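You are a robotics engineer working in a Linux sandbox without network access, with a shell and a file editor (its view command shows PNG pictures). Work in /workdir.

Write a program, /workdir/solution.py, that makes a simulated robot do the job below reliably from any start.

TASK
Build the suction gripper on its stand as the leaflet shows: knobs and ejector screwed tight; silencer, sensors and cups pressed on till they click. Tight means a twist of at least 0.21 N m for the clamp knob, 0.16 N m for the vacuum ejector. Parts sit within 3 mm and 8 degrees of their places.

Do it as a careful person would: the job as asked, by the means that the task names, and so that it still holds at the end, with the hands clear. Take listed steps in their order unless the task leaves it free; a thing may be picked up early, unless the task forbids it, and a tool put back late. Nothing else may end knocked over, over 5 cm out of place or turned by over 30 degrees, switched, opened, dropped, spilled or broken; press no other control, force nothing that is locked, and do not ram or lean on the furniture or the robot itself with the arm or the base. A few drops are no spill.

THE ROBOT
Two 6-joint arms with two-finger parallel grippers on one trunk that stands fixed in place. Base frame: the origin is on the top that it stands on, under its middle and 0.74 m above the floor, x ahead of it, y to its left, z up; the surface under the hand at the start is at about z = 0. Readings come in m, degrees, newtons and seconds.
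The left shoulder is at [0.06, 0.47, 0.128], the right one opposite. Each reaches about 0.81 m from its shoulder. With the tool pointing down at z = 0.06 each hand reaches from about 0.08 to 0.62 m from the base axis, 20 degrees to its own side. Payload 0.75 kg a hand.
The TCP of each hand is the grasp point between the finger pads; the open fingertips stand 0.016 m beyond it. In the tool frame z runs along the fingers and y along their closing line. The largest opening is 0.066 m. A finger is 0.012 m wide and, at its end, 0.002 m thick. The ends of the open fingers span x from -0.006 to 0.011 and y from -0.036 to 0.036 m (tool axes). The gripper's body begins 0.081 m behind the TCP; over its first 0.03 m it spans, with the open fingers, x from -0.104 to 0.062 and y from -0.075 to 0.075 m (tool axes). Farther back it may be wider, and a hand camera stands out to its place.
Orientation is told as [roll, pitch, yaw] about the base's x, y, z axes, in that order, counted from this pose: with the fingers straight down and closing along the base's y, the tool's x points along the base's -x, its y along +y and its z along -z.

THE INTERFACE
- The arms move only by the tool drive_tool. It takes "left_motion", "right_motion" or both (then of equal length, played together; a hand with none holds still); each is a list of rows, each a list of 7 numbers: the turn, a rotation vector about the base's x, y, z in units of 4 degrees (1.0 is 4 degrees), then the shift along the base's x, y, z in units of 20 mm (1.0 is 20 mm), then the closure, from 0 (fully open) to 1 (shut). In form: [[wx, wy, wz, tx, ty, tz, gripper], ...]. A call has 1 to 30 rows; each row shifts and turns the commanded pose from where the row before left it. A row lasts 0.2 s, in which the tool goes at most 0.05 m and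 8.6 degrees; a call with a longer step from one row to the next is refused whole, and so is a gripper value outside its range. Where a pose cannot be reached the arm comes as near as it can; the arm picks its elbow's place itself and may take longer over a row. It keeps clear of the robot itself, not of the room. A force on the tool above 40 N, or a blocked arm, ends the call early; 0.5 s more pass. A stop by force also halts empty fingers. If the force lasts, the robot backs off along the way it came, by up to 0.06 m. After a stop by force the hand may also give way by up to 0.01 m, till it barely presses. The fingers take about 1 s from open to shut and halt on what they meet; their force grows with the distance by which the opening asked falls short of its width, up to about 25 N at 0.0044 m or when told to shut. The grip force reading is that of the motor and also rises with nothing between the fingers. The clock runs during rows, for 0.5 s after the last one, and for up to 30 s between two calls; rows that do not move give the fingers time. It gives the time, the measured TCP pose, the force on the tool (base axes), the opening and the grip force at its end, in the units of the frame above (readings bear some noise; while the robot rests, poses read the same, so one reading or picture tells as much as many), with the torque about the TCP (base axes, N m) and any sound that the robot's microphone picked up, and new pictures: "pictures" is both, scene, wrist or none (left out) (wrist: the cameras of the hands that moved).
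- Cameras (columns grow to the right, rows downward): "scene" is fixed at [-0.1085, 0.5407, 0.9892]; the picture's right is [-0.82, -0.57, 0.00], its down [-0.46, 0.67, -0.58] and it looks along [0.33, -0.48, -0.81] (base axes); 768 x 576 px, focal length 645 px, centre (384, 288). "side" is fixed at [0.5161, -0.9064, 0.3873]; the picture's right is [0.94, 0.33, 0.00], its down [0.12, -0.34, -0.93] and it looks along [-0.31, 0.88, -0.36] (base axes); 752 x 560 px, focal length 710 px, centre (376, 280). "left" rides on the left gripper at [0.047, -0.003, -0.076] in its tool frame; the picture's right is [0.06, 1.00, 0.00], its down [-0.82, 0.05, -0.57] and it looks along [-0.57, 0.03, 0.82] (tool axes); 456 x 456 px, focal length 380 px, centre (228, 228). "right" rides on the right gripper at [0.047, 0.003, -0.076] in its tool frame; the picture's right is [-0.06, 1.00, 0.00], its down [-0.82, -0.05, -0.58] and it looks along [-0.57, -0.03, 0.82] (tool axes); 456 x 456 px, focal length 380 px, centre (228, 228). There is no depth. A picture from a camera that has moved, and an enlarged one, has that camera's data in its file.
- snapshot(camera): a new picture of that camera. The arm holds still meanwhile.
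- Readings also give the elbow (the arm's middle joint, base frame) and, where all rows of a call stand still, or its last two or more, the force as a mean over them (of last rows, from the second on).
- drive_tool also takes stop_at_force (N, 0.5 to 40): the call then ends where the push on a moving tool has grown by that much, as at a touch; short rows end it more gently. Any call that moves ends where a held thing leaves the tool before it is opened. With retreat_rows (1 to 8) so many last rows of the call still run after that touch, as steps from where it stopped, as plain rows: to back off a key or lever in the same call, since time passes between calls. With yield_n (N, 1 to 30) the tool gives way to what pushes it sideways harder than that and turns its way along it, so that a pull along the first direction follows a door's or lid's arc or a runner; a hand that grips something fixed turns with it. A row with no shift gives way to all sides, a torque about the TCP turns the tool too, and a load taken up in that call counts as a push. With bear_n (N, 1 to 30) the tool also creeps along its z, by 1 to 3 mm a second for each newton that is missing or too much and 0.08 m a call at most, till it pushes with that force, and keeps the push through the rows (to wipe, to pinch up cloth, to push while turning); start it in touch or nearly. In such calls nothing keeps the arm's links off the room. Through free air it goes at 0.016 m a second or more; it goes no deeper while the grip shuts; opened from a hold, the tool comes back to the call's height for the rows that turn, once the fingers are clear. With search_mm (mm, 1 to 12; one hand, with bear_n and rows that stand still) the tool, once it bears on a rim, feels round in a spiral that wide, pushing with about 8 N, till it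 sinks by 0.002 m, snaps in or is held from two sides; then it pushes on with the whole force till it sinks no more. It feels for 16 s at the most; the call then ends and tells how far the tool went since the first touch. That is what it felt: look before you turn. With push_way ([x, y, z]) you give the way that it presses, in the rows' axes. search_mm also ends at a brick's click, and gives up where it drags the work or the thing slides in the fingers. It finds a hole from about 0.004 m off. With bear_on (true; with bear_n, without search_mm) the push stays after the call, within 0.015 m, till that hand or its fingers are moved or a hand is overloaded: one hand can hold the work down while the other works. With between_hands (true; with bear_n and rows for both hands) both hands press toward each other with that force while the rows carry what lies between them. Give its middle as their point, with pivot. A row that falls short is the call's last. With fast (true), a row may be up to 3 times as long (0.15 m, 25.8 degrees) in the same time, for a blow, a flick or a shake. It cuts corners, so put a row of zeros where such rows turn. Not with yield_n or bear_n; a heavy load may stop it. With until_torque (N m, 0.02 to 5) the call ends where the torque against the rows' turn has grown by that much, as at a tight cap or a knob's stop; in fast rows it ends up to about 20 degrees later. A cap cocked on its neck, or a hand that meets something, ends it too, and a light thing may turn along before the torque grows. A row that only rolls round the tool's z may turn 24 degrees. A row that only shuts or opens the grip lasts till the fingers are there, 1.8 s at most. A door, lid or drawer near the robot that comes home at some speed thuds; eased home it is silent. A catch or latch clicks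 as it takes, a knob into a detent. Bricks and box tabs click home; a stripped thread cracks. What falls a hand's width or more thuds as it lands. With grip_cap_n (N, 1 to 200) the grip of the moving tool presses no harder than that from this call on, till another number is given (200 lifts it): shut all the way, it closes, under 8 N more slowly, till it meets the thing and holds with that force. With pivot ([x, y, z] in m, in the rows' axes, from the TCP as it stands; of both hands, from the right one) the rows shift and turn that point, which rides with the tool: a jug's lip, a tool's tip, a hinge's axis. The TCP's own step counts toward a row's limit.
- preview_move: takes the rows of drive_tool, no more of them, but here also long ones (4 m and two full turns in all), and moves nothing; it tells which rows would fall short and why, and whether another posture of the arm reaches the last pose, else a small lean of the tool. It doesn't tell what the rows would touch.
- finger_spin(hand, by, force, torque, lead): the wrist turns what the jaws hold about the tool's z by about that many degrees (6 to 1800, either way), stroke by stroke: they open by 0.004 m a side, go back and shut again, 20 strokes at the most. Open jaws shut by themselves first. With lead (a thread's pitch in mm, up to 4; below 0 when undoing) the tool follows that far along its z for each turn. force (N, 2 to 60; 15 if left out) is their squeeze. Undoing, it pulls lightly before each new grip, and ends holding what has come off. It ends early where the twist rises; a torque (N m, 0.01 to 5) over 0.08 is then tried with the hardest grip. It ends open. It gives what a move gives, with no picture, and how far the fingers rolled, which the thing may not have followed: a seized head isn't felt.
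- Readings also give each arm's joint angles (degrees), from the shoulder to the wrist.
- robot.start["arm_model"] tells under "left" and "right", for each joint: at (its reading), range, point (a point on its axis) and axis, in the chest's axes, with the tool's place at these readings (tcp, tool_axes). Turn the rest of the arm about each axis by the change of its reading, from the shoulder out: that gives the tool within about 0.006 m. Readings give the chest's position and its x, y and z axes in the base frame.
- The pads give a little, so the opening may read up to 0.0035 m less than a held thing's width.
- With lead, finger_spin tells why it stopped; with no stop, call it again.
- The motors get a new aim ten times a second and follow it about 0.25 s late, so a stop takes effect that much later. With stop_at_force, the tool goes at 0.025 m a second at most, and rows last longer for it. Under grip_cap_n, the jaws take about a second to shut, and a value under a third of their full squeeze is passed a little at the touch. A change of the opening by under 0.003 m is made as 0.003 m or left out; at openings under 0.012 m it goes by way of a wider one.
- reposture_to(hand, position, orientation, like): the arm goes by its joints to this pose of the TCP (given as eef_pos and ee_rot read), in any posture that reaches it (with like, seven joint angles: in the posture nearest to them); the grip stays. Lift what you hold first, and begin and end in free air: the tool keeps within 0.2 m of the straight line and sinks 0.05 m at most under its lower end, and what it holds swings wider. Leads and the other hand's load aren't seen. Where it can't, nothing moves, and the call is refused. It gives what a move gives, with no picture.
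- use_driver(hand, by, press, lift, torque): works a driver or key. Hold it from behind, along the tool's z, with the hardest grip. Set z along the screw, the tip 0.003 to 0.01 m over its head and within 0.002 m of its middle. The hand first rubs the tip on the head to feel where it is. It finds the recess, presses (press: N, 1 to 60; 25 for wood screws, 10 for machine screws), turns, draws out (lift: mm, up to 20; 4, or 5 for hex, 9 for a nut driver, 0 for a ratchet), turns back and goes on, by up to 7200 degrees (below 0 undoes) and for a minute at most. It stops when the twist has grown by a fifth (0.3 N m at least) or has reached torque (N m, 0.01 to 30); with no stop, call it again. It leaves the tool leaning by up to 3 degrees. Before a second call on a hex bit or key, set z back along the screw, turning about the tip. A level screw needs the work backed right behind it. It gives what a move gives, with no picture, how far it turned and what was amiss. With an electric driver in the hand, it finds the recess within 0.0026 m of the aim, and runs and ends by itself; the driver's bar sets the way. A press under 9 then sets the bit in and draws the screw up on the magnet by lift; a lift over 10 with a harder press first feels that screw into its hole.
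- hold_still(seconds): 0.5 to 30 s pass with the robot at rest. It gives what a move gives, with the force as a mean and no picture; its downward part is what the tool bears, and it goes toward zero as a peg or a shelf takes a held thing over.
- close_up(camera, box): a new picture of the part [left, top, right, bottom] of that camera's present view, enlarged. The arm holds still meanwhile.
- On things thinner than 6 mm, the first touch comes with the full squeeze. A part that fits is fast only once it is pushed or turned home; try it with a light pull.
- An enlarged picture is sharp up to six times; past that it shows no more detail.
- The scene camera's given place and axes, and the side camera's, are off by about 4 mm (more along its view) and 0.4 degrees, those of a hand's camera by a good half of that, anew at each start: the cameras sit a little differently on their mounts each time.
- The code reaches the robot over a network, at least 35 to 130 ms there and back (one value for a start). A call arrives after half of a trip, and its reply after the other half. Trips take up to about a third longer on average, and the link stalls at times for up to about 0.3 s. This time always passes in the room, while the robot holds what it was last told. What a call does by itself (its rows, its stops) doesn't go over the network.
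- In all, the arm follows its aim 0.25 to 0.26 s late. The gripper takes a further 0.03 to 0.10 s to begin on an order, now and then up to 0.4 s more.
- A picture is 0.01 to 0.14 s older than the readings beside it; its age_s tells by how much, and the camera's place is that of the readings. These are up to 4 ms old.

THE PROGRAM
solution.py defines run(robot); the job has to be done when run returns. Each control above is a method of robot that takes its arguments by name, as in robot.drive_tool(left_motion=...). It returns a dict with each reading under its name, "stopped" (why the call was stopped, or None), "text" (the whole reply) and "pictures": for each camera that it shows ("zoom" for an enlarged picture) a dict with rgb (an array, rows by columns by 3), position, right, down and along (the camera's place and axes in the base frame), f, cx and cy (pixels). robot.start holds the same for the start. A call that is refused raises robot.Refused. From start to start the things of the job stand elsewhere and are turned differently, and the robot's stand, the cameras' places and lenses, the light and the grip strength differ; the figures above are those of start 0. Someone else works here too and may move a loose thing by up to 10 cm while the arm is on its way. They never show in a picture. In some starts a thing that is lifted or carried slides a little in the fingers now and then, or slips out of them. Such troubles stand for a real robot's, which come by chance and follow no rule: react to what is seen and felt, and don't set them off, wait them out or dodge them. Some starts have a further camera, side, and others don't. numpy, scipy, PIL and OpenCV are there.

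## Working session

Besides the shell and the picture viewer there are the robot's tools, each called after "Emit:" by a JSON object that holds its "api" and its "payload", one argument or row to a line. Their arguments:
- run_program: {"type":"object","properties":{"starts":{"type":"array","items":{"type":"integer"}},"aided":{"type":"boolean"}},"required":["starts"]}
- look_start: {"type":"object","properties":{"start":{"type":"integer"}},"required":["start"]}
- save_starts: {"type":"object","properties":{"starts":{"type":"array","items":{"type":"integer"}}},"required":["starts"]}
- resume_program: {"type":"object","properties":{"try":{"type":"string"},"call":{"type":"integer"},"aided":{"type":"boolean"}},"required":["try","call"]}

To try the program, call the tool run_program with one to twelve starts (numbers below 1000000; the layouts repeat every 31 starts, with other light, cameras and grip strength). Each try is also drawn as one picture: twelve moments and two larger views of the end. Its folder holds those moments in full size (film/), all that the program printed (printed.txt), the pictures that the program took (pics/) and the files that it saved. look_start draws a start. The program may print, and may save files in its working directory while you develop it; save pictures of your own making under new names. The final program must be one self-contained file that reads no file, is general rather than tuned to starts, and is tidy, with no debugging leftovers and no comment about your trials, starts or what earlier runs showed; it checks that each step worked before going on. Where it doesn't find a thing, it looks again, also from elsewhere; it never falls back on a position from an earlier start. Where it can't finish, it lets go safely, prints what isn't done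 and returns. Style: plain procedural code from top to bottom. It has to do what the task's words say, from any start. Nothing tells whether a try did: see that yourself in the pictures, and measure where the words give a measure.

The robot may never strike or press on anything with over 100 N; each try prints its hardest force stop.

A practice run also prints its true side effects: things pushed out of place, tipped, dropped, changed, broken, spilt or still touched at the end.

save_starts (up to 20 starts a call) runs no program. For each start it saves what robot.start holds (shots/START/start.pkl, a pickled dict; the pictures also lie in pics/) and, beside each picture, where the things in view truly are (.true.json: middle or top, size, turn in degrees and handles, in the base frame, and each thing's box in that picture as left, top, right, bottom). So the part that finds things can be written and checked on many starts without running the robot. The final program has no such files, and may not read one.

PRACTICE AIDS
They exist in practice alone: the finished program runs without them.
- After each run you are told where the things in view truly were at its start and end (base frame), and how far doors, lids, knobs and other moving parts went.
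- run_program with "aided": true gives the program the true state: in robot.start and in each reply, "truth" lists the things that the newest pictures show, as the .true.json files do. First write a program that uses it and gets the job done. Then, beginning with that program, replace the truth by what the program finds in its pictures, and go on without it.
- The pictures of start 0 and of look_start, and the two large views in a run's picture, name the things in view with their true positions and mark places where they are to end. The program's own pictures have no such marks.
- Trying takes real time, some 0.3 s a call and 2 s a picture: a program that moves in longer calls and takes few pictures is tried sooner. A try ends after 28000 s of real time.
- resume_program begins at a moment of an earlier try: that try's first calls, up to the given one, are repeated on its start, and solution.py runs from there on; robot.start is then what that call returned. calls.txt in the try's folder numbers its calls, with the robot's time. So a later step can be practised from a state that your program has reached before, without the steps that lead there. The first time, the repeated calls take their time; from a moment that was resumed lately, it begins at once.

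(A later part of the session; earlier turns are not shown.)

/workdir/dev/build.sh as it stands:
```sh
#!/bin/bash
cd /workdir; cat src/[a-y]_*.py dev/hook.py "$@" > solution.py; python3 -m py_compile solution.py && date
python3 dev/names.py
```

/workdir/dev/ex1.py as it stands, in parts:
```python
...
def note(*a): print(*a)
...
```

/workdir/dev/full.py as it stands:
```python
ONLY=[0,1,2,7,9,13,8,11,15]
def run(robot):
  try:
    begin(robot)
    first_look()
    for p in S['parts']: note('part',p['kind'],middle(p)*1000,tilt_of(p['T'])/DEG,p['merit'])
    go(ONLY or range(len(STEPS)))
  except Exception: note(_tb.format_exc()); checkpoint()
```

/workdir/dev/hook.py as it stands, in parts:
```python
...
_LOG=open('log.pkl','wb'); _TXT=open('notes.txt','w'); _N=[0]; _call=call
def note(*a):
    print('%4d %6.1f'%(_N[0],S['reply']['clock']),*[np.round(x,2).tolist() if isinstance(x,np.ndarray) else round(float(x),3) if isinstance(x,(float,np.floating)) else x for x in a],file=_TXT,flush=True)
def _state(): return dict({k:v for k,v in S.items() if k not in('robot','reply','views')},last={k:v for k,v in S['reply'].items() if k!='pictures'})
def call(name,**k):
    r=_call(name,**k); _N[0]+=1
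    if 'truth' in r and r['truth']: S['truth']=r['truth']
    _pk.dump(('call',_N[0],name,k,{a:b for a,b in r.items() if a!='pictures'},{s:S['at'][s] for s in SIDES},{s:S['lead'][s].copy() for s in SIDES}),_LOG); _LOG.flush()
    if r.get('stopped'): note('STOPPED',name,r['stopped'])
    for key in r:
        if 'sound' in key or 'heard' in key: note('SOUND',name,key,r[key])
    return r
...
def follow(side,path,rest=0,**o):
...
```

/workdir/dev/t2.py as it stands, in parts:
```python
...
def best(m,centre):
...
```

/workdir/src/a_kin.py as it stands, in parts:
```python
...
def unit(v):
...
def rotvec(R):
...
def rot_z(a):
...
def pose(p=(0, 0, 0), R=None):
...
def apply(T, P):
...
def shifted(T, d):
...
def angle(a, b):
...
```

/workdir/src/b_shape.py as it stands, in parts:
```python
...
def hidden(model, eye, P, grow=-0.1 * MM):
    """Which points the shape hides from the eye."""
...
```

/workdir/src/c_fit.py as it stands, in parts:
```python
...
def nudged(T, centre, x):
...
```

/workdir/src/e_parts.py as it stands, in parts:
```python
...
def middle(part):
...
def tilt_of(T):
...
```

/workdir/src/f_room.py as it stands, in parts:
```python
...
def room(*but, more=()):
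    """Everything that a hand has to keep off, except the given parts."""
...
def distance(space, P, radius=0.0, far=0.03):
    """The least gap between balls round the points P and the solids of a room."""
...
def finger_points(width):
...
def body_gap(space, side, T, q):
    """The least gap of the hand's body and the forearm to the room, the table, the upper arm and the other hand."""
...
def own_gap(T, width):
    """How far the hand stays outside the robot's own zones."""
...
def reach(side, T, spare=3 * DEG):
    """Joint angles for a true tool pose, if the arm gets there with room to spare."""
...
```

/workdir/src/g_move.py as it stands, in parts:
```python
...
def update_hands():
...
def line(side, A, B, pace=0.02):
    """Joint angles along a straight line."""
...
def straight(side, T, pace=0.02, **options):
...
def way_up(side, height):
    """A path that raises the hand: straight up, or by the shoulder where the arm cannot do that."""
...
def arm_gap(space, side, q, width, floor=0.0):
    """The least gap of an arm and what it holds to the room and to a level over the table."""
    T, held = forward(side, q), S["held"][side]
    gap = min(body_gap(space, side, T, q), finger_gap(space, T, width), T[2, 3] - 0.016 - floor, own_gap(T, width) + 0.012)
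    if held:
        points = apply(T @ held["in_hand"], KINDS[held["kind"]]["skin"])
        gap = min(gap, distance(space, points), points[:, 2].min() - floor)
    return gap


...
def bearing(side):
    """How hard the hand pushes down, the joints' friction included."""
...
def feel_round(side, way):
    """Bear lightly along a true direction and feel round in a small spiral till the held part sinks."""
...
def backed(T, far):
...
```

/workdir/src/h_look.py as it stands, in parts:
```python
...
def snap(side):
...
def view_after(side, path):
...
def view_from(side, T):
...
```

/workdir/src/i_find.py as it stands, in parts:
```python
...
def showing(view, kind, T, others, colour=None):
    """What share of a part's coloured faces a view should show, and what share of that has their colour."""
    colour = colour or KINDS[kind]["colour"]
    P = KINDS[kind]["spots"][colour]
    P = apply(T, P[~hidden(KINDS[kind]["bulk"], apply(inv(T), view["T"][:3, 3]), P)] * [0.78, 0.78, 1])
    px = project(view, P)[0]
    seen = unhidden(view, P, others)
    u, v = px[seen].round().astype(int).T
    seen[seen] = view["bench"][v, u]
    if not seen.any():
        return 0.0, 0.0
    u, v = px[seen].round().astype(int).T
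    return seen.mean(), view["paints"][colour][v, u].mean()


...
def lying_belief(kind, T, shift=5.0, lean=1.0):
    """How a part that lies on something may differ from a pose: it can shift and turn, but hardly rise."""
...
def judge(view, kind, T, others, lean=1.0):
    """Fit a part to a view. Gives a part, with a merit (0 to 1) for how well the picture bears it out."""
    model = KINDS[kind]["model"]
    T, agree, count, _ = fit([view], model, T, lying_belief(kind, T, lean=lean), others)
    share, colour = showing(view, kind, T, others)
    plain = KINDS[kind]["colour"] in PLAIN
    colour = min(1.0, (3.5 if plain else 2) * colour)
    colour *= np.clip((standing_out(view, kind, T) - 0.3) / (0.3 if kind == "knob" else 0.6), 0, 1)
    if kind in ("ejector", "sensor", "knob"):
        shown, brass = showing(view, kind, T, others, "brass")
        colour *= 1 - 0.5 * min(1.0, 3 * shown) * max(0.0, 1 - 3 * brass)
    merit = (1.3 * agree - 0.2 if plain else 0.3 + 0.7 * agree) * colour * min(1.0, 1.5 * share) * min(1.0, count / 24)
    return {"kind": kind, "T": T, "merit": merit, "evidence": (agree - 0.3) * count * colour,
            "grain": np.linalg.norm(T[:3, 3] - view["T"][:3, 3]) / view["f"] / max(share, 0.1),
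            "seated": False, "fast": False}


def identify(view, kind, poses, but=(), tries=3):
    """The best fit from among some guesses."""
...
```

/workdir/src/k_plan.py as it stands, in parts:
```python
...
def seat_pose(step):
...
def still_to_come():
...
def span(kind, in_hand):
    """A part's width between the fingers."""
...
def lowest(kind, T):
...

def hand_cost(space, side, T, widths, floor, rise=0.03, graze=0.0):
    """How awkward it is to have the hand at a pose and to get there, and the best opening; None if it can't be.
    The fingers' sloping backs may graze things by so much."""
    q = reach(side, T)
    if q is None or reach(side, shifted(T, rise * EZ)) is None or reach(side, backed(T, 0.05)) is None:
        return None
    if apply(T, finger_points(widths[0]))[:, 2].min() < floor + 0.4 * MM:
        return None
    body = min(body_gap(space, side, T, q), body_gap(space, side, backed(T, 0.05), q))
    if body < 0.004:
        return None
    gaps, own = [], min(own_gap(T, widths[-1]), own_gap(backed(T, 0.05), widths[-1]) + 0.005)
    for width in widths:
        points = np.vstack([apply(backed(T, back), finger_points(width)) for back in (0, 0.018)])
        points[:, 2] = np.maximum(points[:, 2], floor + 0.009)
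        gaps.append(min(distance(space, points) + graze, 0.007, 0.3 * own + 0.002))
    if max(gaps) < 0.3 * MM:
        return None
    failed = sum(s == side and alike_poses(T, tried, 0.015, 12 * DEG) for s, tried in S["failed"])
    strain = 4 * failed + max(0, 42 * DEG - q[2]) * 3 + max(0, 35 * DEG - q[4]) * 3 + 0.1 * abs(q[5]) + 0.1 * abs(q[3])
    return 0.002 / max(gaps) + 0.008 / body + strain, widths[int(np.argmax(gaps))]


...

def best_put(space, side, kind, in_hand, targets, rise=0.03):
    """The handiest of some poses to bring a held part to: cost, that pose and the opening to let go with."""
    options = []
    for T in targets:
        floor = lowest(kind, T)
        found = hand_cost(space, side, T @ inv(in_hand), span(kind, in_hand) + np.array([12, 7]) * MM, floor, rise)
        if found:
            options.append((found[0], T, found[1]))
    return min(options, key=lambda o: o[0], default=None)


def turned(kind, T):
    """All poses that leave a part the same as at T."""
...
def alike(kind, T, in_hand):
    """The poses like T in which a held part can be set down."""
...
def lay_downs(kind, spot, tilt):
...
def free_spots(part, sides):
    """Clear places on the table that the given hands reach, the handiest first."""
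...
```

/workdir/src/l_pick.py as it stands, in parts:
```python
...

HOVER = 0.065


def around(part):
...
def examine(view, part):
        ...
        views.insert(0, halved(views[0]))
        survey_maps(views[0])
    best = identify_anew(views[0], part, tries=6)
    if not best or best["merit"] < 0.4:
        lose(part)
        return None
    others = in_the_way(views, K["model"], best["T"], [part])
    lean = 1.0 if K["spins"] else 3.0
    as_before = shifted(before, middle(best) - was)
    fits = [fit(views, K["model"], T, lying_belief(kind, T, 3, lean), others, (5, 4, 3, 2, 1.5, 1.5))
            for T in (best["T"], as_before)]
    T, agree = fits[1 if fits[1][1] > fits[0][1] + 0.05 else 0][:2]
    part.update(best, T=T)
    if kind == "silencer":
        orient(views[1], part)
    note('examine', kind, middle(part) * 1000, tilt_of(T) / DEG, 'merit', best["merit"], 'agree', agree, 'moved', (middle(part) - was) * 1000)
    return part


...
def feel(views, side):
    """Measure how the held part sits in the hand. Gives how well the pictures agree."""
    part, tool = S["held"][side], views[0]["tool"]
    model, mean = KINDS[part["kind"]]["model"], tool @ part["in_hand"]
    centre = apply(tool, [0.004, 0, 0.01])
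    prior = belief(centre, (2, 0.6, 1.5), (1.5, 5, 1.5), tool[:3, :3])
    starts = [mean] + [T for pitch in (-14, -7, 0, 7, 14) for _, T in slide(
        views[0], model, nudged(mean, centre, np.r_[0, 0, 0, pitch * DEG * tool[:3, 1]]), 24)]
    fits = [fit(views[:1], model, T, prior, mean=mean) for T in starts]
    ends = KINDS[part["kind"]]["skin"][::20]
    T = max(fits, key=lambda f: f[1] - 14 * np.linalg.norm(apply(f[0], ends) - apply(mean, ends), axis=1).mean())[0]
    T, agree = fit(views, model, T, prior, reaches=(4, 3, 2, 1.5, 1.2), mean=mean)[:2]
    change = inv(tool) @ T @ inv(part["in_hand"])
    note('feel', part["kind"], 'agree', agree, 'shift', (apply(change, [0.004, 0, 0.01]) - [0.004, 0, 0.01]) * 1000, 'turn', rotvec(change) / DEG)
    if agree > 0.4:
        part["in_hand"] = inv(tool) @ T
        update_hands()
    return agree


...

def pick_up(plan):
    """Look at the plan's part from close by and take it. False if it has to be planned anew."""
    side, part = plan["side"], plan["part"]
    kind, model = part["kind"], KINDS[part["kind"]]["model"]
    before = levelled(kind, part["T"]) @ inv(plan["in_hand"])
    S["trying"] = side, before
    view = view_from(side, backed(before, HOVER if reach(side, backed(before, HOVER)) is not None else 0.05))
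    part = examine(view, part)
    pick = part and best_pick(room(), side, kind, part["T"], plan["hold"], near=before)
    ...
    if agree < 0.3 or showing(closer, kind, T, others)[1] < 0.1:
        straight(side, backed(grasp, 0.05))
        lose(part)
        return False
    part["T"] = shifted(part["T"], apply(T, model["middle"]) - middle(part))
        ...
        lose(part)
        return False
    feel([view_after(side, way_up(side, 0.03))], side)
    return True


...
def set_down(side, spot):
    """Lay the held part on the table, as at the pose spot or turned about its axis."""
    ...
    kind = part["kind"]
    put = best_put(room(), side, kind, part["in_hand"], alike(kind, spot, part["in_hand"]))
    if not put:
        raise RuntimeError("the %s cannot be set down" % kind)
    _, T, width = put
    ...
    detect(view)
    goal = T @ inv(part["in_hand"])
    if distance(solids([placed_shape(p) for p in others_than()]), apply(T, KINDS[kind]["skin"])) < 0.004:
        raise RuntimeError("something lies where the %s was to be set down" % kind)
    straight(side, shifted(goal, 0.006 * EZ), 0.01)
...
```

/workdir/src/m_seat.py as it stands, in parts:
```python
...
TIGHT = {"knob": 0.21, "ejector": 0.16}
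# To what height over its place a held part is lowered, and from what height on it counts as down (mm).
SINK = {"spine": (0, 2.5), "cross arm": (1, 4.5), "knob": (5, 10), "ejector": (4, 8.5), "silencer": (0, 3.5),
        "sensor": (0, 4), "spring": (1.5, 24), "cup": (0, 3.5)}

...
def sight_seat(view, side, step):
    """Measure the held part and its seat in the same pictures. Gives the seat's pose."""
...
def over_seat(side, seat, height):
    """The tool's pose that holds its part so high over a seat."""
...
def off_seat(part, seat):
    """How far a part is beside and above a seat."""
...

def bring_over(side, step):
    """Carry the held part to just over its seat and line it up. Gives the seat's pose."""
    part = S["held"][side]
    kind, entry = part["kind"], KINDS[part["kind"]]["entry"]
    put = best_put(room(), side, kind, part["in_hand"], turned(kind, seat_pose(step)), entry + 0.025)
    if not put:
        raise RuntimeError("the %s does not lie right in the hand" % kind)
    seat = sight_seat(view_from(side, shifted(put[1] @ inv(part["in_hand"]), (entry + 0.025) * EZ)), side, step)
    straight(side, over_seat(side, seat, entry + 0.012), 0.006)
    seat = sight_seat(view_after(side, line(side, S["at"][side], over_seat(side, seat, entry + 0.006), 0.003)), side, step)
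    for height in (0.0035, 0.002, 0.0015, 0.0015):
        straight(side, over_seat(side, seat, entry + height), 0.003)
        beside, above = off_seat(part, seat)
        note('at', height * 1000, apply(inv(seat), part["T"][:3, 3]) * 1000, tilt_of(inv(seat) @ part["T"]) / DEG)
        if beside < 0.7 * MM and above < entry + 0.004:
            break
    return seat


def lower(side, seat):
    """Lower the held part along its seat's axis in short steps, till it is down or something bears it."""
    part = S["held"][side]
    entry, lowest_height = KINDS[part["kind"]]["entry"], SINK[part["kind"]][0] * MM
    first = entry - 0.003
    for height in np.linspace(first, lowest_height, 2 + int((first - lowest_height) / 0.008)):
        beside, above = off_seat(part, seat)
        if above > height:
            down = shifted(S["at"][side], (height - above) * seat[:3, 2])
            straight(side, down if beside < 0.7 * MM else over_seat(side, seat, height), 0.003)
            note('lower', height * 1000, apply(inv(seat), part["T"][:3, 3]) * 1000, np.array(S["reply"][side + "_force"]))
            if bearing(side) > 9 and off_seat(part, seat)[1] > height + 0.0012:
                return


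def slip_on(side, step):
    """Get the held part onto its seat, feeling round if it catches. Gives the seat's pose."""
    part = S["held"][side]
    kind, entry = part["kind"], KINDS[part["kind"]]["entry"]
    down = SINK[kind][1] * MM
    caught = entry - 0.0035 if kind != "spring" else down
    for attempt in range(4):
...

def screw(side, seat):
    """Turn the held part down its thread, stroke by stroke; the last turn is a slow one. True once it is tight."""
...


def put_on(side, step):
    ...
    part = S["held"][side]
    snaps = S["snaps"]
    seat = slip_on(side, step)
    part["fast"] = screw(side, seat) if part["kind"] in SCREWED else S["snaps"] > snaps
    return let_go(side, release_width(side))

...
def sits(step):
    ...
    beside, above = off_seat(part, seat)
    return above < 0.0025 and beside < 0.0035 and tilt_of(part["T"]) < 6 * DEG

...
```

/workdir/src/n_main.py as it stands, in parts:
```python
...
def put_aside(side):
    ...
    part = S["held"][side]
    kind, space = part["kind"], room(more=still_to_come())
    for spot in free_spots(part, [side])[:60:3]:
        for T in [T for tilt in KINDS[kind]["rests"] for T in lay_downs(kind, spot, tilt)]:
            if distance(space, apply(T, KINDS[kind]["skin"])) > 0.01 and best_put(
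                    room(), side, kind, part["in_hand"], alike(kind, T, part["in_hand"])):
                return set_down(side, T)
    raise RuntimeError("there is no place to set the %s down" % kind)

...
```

```bash
cd /workdir && python3 - <<'EOF'
import re
def sub(f,a,b,n=1):
    s=open(f).read(); assert s.count(a)>=1,(f,a); open(f,'w').write(s.replace(a,b) if n==0 else s.replace(a,b,n))
# ---- leeway for poses of a part that is already in the hand
f='src/k_plan.py'
sub(f,'''def hand_cost(space, side, T, widths, floor, rise=0.03, graze=0.0):
    """How awkward it is to have the hand at a pose and to get there, and the best opening; None if it can't be.
    The fingers' sloping backs may graze things by so much."""
    q = reach(side, T)
    if q is None or reach(side, shifted(T, rise * EZ)) is None or reach(side, backed(T, 0.05)) is None:
        return None
    if apply(T, finger_points(widths[0]))[:, 2].min() < floor + 0.4 * MM:
        return None
    body = min(body_gap(space, side, T, q), body_gap(space, side, backed(T, 0.05), q))
    if body < 0.004:
        return None
    gaps, own = [], min(own_gap(T, widths[-1]), own_gap(backed(T, 0.05), widths[-1]) + 0.005)
''','''def hand_cost(space, side, T, widths, floor, rise=0.03, graze=0.0, leeway=0.0):
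    """How awkward it is to have the hand at a pose and to get there, and the best opening; None if it can't be.
    The fingers' sloping backs may graze things by so much; leeway is taken off all margins."""
    spare = 3 * DEG - 8 * leeway
    q = reach(side, T, spare)
    if q is None or any(reach(side, near, spare) is None for near in (shifted(T, rise * EZ), backed(T, 0.05 - 8 * leeway))):
        return None
    if apply(T, finger_points(widths[0]))[:, 2].min() < floor + 0.4 * MM - leeway:
        return None
    body = min(body_gap(space, side, T, q), body_gap(space, side, backed(T, 0.05), q))
    if body < 0.004 - leeway:
        return None
    gaps, own = [], min(own_gap(T, widths[-1]), own_gap(backed(T, 0.05), widths[-1]) + 0.005) + leeway
''')
sub(f,'''gaps.append(min(distance(space, points) + graze, 0.007''','''gaps.append(min(distance(space, points) + graze + leeway / 2, 0.007''')
sub(f,'''def best_put(space, side, kind, in_hand, targets, rise=0.03):
    """The handiest of some poses to bring a held part to: cost, that pose and the opening to let go with."""
    options = []
    for T in targets:
        floor = lowest(kind, T)
        found = hand_cost(space, side, T @ inv(in_hand), span(kind, in_hand) + np.array([12, 7]) * MM, floor, rise)
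        if found:
            options.append((found[0], T, found[1]))
    return min(options, key=lambda o: o[0], default=None)
''','''def best_put(space, side, kind, in_hand, targets, rise=0.03, leeway=0.0):
    """The handiest of some poses to bring a held part to: cost, that pose and the opening to let go with."""
    options, widths = [], span(kind, in_hand) + np.array([12, 7]) * MM
    for T in targets:
        found = hand_cost(space, side, T @ inv(in_hand), widths, lowest(kind, T), rise, leeway=leeway)
        if found:
            options.append((found[0], T, found[1]))
    return min(options, key=lambda o: o[0], default=None)


def put_as_held(side, targets, rise=0.03):
    """The same for a part as it has come to lie in the hand, with smaller margins if need be."""
    part, space = S["held"][side], room()
    return (best_put(space, side, part["kind"], part["in_hand"], targets, rise)
            or best_put(space, side, part["kind"], part["in_hand"], targets, rise, 3 * MM))
''')
f='src/l_pick.py'
sub(f,'''    put = best_put(room(), side, kind, part["in_hand"], alike(kind, spot, part["in_hand"]))
''','''    put = put_as_held(side, alike(kind, spot, part["in_hand"]))
''')
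sub(f,'''    goal = T @ inv(part["in_hand"])
    if distance(''','''    goal = T @ inv(part["in_hand"])
    goal[2, 3] += max(0, lowest(kind, T) + MM - apply(goal, finger_points(width))[:, 2].min())
    if distance(''')
# ---- sensor flip
sub(f,'''    as_before = shifted(before, middle(best) - was)
    fits = [fit(views, K["model"], T, lying_belief(kind, T, 3, lean), others, (5, 4, 3, 2, 1.5, 1.5))
            for T in (best["T"], as_before)]
    T, agree = fits[1 if fits[1][1] > fits[0][1] + 0.05 else 0][:2]
''','''    as_before = identify(views[0], kind, [before], [part]) or best
    fits = [fit(views, K["model"], T, lying_belief(kind, T, 3, lean), others, (5, 4, 3, 2, 1.5, 1.5))
            for T in (best["T"], as_before["T"])]
    T, agree = fits[int(fits[1][1] > fits[0][1] + 0.05 and as_before["merit"] > 0.3)][:2]
''')
sub(f,'''    change = inv(tool) @ T @ inv(part["in_hand"])
    note('feel', part["kind"], 'agree', agree, 'shift', (apply(change, [0.004, 0, 0.01]) - [0.004, 0, 0.01]) * 1000, 'turn', rotvec(change) / DEG)
    if agree > 0.4:
        part["in_hand"] = inv(tool) @ T
        update_hands()
''','''    change = inv(tool) @ T @ inv(part["in_hand"])
    slip = np.r_[apply(change, PADS) - PADS, rotvec(change)]
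    note('feel', part["kind"], 'agree', agree, 'shift', slip[:3] * 1000, 'turn', slip[3:] / DEG)
    if agree > 0.4:
        part["in_hand"] = nudged(part["in_hand"], PADS, slip * [1, 0, 1, 0, 1, 0])    # the pads allow no other slip
        update_hands()
''')
sub(f,'centre = apply(tool, [0.004, 0, 0.01])','centre = apply(tool, PADS)')
sub(f,'HOVER = 0.065\n','HOVER = 0.065\nPADS = np.array([0.004, 0, 0.01])    # where the fingers grip, in the tool\'s frame\n')
sub(f,'''def pick_up(plan):''','''def lift_off(side):
    """A path that lifts the held part. From beside an arm's foot, where it can catch, it is drawn away first."""
    part, here = S["held"][side], S["at"][side]
    skin = apply(part["T"], KINDS[part["kind"]]["skin"])
    away = min(((point - foot) * [1, 1, 0] for foot in SHOULDER.values() for point in skin), key=np.linalg.norm)
    if np.linalg.norm(away) > 0.108:
        return way_up(side, 0.03)
    clear = shifted(here, 0.114 * unit(away) - away + 0.003 * EZ)
    return line(side, here, clear, 0.008) + line(side, clear, shifted(clear, 0.027 * EZ), 0.012)


def pick_up(plan):''')
sub(f,'feel([view_after(side, way_up(side, 0.03))], side)','feel([view_after(side, lift_off(side))], side)')
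f='src/i_find.py'
sub(f,'''    P = KINDS[kind]["spots"][colour]
    P = apply(T, P[~hidden(KINDS[kind]["bulk"], apply(inv(T), view["T"][:3, 3]), P)] * [0.78, 0.78, 1])
''','''    every = KINDS[kind]["spots"][colour]
    P = apply(T, every[~hidden(KINDS[kind]["bulk"], apply(inv(T), view["T"][:3, 3]), every)] * [0.78, 0.78, 1])
''')
sub(f,'return seen.mean(), view["paints"]','return seen.sum() / max(len(P), 0.3 * len(every)), view["paints"]')
sub(f,'colour *= 1 - 0.5 * min(1.0, 3 * shown) * max(0.0, 1 - 3 * brass)','colour *= 1 - 0.5 * np.clip(4 * shown - 1, 0, 1) * max(0.0, 1 - 3 * brass)')
f='src/g_move.py'
sub(f,'gap = min(gap, distance(space, points), points[:, 2].min() - floor)','gap = min(gap, distance(space, points), points[:, 2].min() - floor, distance(OWN_ZONES, points) + 0.012)')
f='src/n_main.py'
sub(f,'''    kind, space = part["kind"], room(more=still_to_come())
    for spot in free_spots(part, [side])[:60:3]:
        for T in [T for tilt in KINDS[kind]["rests"] for T in lay_downs(kind, spot, tilt)]:
            if distance(space, apply(T, KINDS[kind]["skin"])) > 0.01 and best_put(
                    room(), side, kind, part["in_hand"], alike(kind, T, part["in_hand"])):
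                return set_down(side, T)
''','''    kind, space = part["kind"], room(more=still_to_come())
    for tilts in (KINDS[kind]["rests"], [angle(part["in_hand"][:3, 2], -EZ)]):
        for spot in free_spots(part, [side])[:60:3]:
            for T in [T for tilt in tilts for T in lay_downs(kind, spot, tilt)]:
                if distance(space, apply(T, KINDS[kind]["skin"])) > 0.01 and put_as_held(side, alike(kind, T, part["in_hand"])):
                    return set_down(side, T)
''')
EOF
cd dev && python3 ex1.py 018_start8 278 2>&1 | cut -c1-170; grep "examine sensor" ../runs/018_start6/notes.txt | sed -n '3,4p' | cut -c1-60;  python3 ex1.py 018_start6 174 176 2>&1 | cut -c1-170
```

```text
278 plain sensor [ 444. -159.    7.] merit 0.82 evid 42.1 [1. 1.] brass [0.07 0.  ] out 1.00 [ 0.74 95.  ]
278 plain sensor [ 444. -159.    7.] merit 0.82 evid 42.1 [1. 1.] brass [0.07 0.  ] out 1.00 [ 0.74 95.  ]
278 half sensor [ 444. -159.    7.] merit 0.87 evid 71.3 [1. 1.] brass [0.07 0.  ] out 1.00 [  0.81 140.  ]
278 half sensor [ 444. -159.    7.] merit 0.87 evid 71.4 [1. 1.] brass [0.07 0.  ] out 1.00 [  0.81 140.  ]
 174  364.1 examine sensor [461.27, -128.72, 8.14] 90.066 me
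 176  368.1 examine sensor [452.75, -166.71, 8.23] 89.792 me
174 plain sensor [ 452. -168.    8.] merit 0.26 evid 1.7 [1.   0.94] brass [1. 0.] out 1.00 [  0.32 149.  ]
174 plain sensor [ 461. -128.    8.] merit 0.88 evid 61.5 [1. 1.] brass [0.76 0.55] out 1.00 [  0.84 115.  ]
174 half sensor [ 452. -168.    8.] merit 0.26 evid 2.7 [1. 1.] brass [1. 0.] out 1.00 [  0.33 195.  ]
174 half sensor [ 461. -128.    8.] merit 0.95 evid 51.1 [1. 1.] brass [0. 0.] out 1.00 [ 0.93 81.  ]
176 plain sensor [ 462. -128.    8.] merit 0.85 evid 45.6 [1.   0.94] brass [0.07 0.  ] out 1.00 [ 0.78 95.  ]
176 plain sensor [ 462. -128.    8.] merit 0.85 evid 45.6 [1.   0.94] brass [0.07 0.  ] out 1.00 [ 0.78 95.  ]
176 half sensor [ 462. -128.    8.] merit 0.86 evid 70.5 [1.   0.94] brass [0.07 0.  ] out 1.00 [  0.79 143.  ]
176 half sensor [ 462. -128.    8.] merit 0.85 evid 70.5 [1.   0.94] brass [0.07 0.  ] out 1.00 [  0.79 143.  ]
```

```bash
cd /workdir && python3 - <<'EOF'
f='src/m_seat.py'; s=open(f).read()
a=s.index('def bring_over'); b=s.index('def screw')
s=s[:a]+'''def bring_over(side, step):
    """Carry the held part to over its seat. Gives the seat's pose."""
    part = S["held"][side]
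    kind, entry = part["kind"], KINDS[part["kind"]]["entry"]
    put = put_as_held(side, turned(kind, seat_pose(step)), entry + 0.025)
    if not put:
        raise RuntimeError("the %s does not lie right in the hand" % kind)
    seat = sight_seat(view_from(side, shifted(put[1] @ inv(part["in_hand"]), (entry + 0.025) * EZ)), side, step)
    straight(side, over_seat(side, seat, entry + 0.012), 0.006)
    return seat


def line_up(side, seat):
    """Sink the held part to just over a seat in short steps, correcting its place on the way."""
    part = S["held"][side]
    entry = KINDS[part["kind"]]["entry"]
    for height in (0.004, 0.0028, 0.002, 0.0015):
        straight(side, over_seat(side, seat, min(entry + height, off_seat(part, seat)[1])), 0.003)
        beside, above = off_seat(part, seat)
        note('at', height * 1000, apply(inv(seat), part["T"][:3, 3]) * 1000, tilt_of(inv(seat) @ part["T"]) / DEG)
        if above < entry + 0.0005 or beside < 0.6 * MM and above < entry + 0.004:
            return


def lower(side, seat):
    """Lower the held part along its seat's axis in short steps, till it is down or something bears it.
    Gives the last height asked for."""
    part = S["held"][side]
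    entry, (last, caught) = KINDS[part["kind"]]["entry"], np.array(SINK[part["kind"]]) * MM
    second = entry - 0.0065
    for height in (entry - 0.003, *np.linspace(second, last, 2 + int((second - last) / 0.008))):
        beside, above = off_seat(part, seat)
        if above > height:
            down = shifted(S["at"][side], (height - above) * seat[:3, 2])
            straight(side, down if beside < 0.7 * MM else over_seat(side, seat, height), 0.003)
            note('lower', height * 1000, apply(inv(seat), part["T"][:3, 3]) * 1000, np.array(S["reply"][side + "_force"]))
            above = off_seat(part, seat)[1]
            if above > max(caught, height + 0.004) or above > height + 0.0012 and bearing(side) > 9:
                break
    return height


def slip_on(side, step):
    """Get the held part onto its seat. Where it catches on the rim, it is lifted and tried a little to one side.
    Gives the seat's pose."""
    part = S["held"][side]
    kind, entry, caught = part["kind"], KINDS[part["kind"]]["entry"], SINK[part["kind"]][1] * MM
    if S["built"].pop(step, None):
        part["seated"] = False
        follow(side, way_up(side, entry + 0.012 - off_seat(part, seat_pose(step))[1]))
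    seat = bring_over(side, step)
    for attempt in range(12):
        seat = sight_seat(view_after(side, line(side, S["at"][side], over_seat(side, seat, entry + 0.006), 0.003)), side, step)
        if tilt_of(part["T"]) > 5 * DEG:
            seat = bring_over(side, step)
            continue
        aim = shifted(seat, 0.35 * MM * np.sqrt(attempt) * rot_z(2.4 * attempt)[0])
        line_up(side, aim)
        asked = lower(side, aim)
        if off_seat(part, seat)[1] > caught and attempt % 4 == 3 and kind not in (*PRESSED, "spring"):
            feel_round(side, -seat[:3, 2])
        if off_seat(part, seat)[1] < caught:
            seat = sight_seat(snap(side), side, step)
            beside, above = off_seat(part, seat)
            note('seen', attempt, beside * 1000, above * 1000, tilt_of(inv(seat) @ part["T"]) / DEG)
            if above < caught and beside < 0.003 and tilt_of(part["T"]) < 12 * DEG:
                part["seated"], S["built"][step] = True, part
                return seat
        follow(side, way_up(side, entry + 0.007 - asked))
    raise RuntimeError("the %s does not go on its seat" % kind)


'''+s[b:]
s=s.replace('''# To what height over its place a held part is lowered, and from what height on it counts as down (mm).
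SINK = {"spine": (0, 2.5), "cross arm": (1, 4.5), "knob": (5, 10), "ejector": (4, 8.5), "silencer": (0, 3.5),
        "sensor": (0, 4), "spring": (1.5, 24), "cup": (0, 3.5)}''','''# To what height over its place a held part is lowered, and below what height it is past the rim (mm).
SINK = {"spine": (0, 5), "cross arm": (1, 20), "knob": (5, 10.5), "ejector": (4, 8.5), "silencer": (0, 4.5),
        "sensor": (0, 6.5), "spring": (1.5, 23), "cup": (0, 4.5)}''')
s=s.replace('''    snaps = S["snaps"]
    seat = slip_on(side, step)
''','''    snaps, seat = S["snaps"], seat_pose(step)
    on_thread = part["seated"] and part["kind"] in SCREWED and off_seat(part, seat)[1] < SINK[part["kind"]][1] * MM
    seat = sight_seat(snap(side), side, step) if on_thread else slip_on(side, step)
''')
s=s.replace('''    return above < 0.0025 and beside''','''    return above < (0.007 if part["kind"] == "spring" else 0.0025) and beside''')
open(f,'w').write(s)
f='dev/hook.py'; s=open(f).read()
s=s.replace('''    r=_call(name,**k); _N[0]+=1
''','''    if S['reply']['clock']>CAP[0] or CAP[1]<0: note('CAPPED'); CAP[:]=[1e9,99]; raise KeyError('cap')
    r=_call(name,**k); _N[0]+=1
''')
s=s.replace('''def note(*a):
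''','''CAP=[2300,9]
def note(*a):
    if a[0] in('TROUBLE','GONE'): CAP[1]-=1
''')
open(f,'w').write(s)
EOF
sed -i 's/^ONLY=.*/ONLY=None/' dev/full.py; bash dev/build.sh dev/full.py
```

```text
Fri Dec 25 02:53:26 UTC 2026
```

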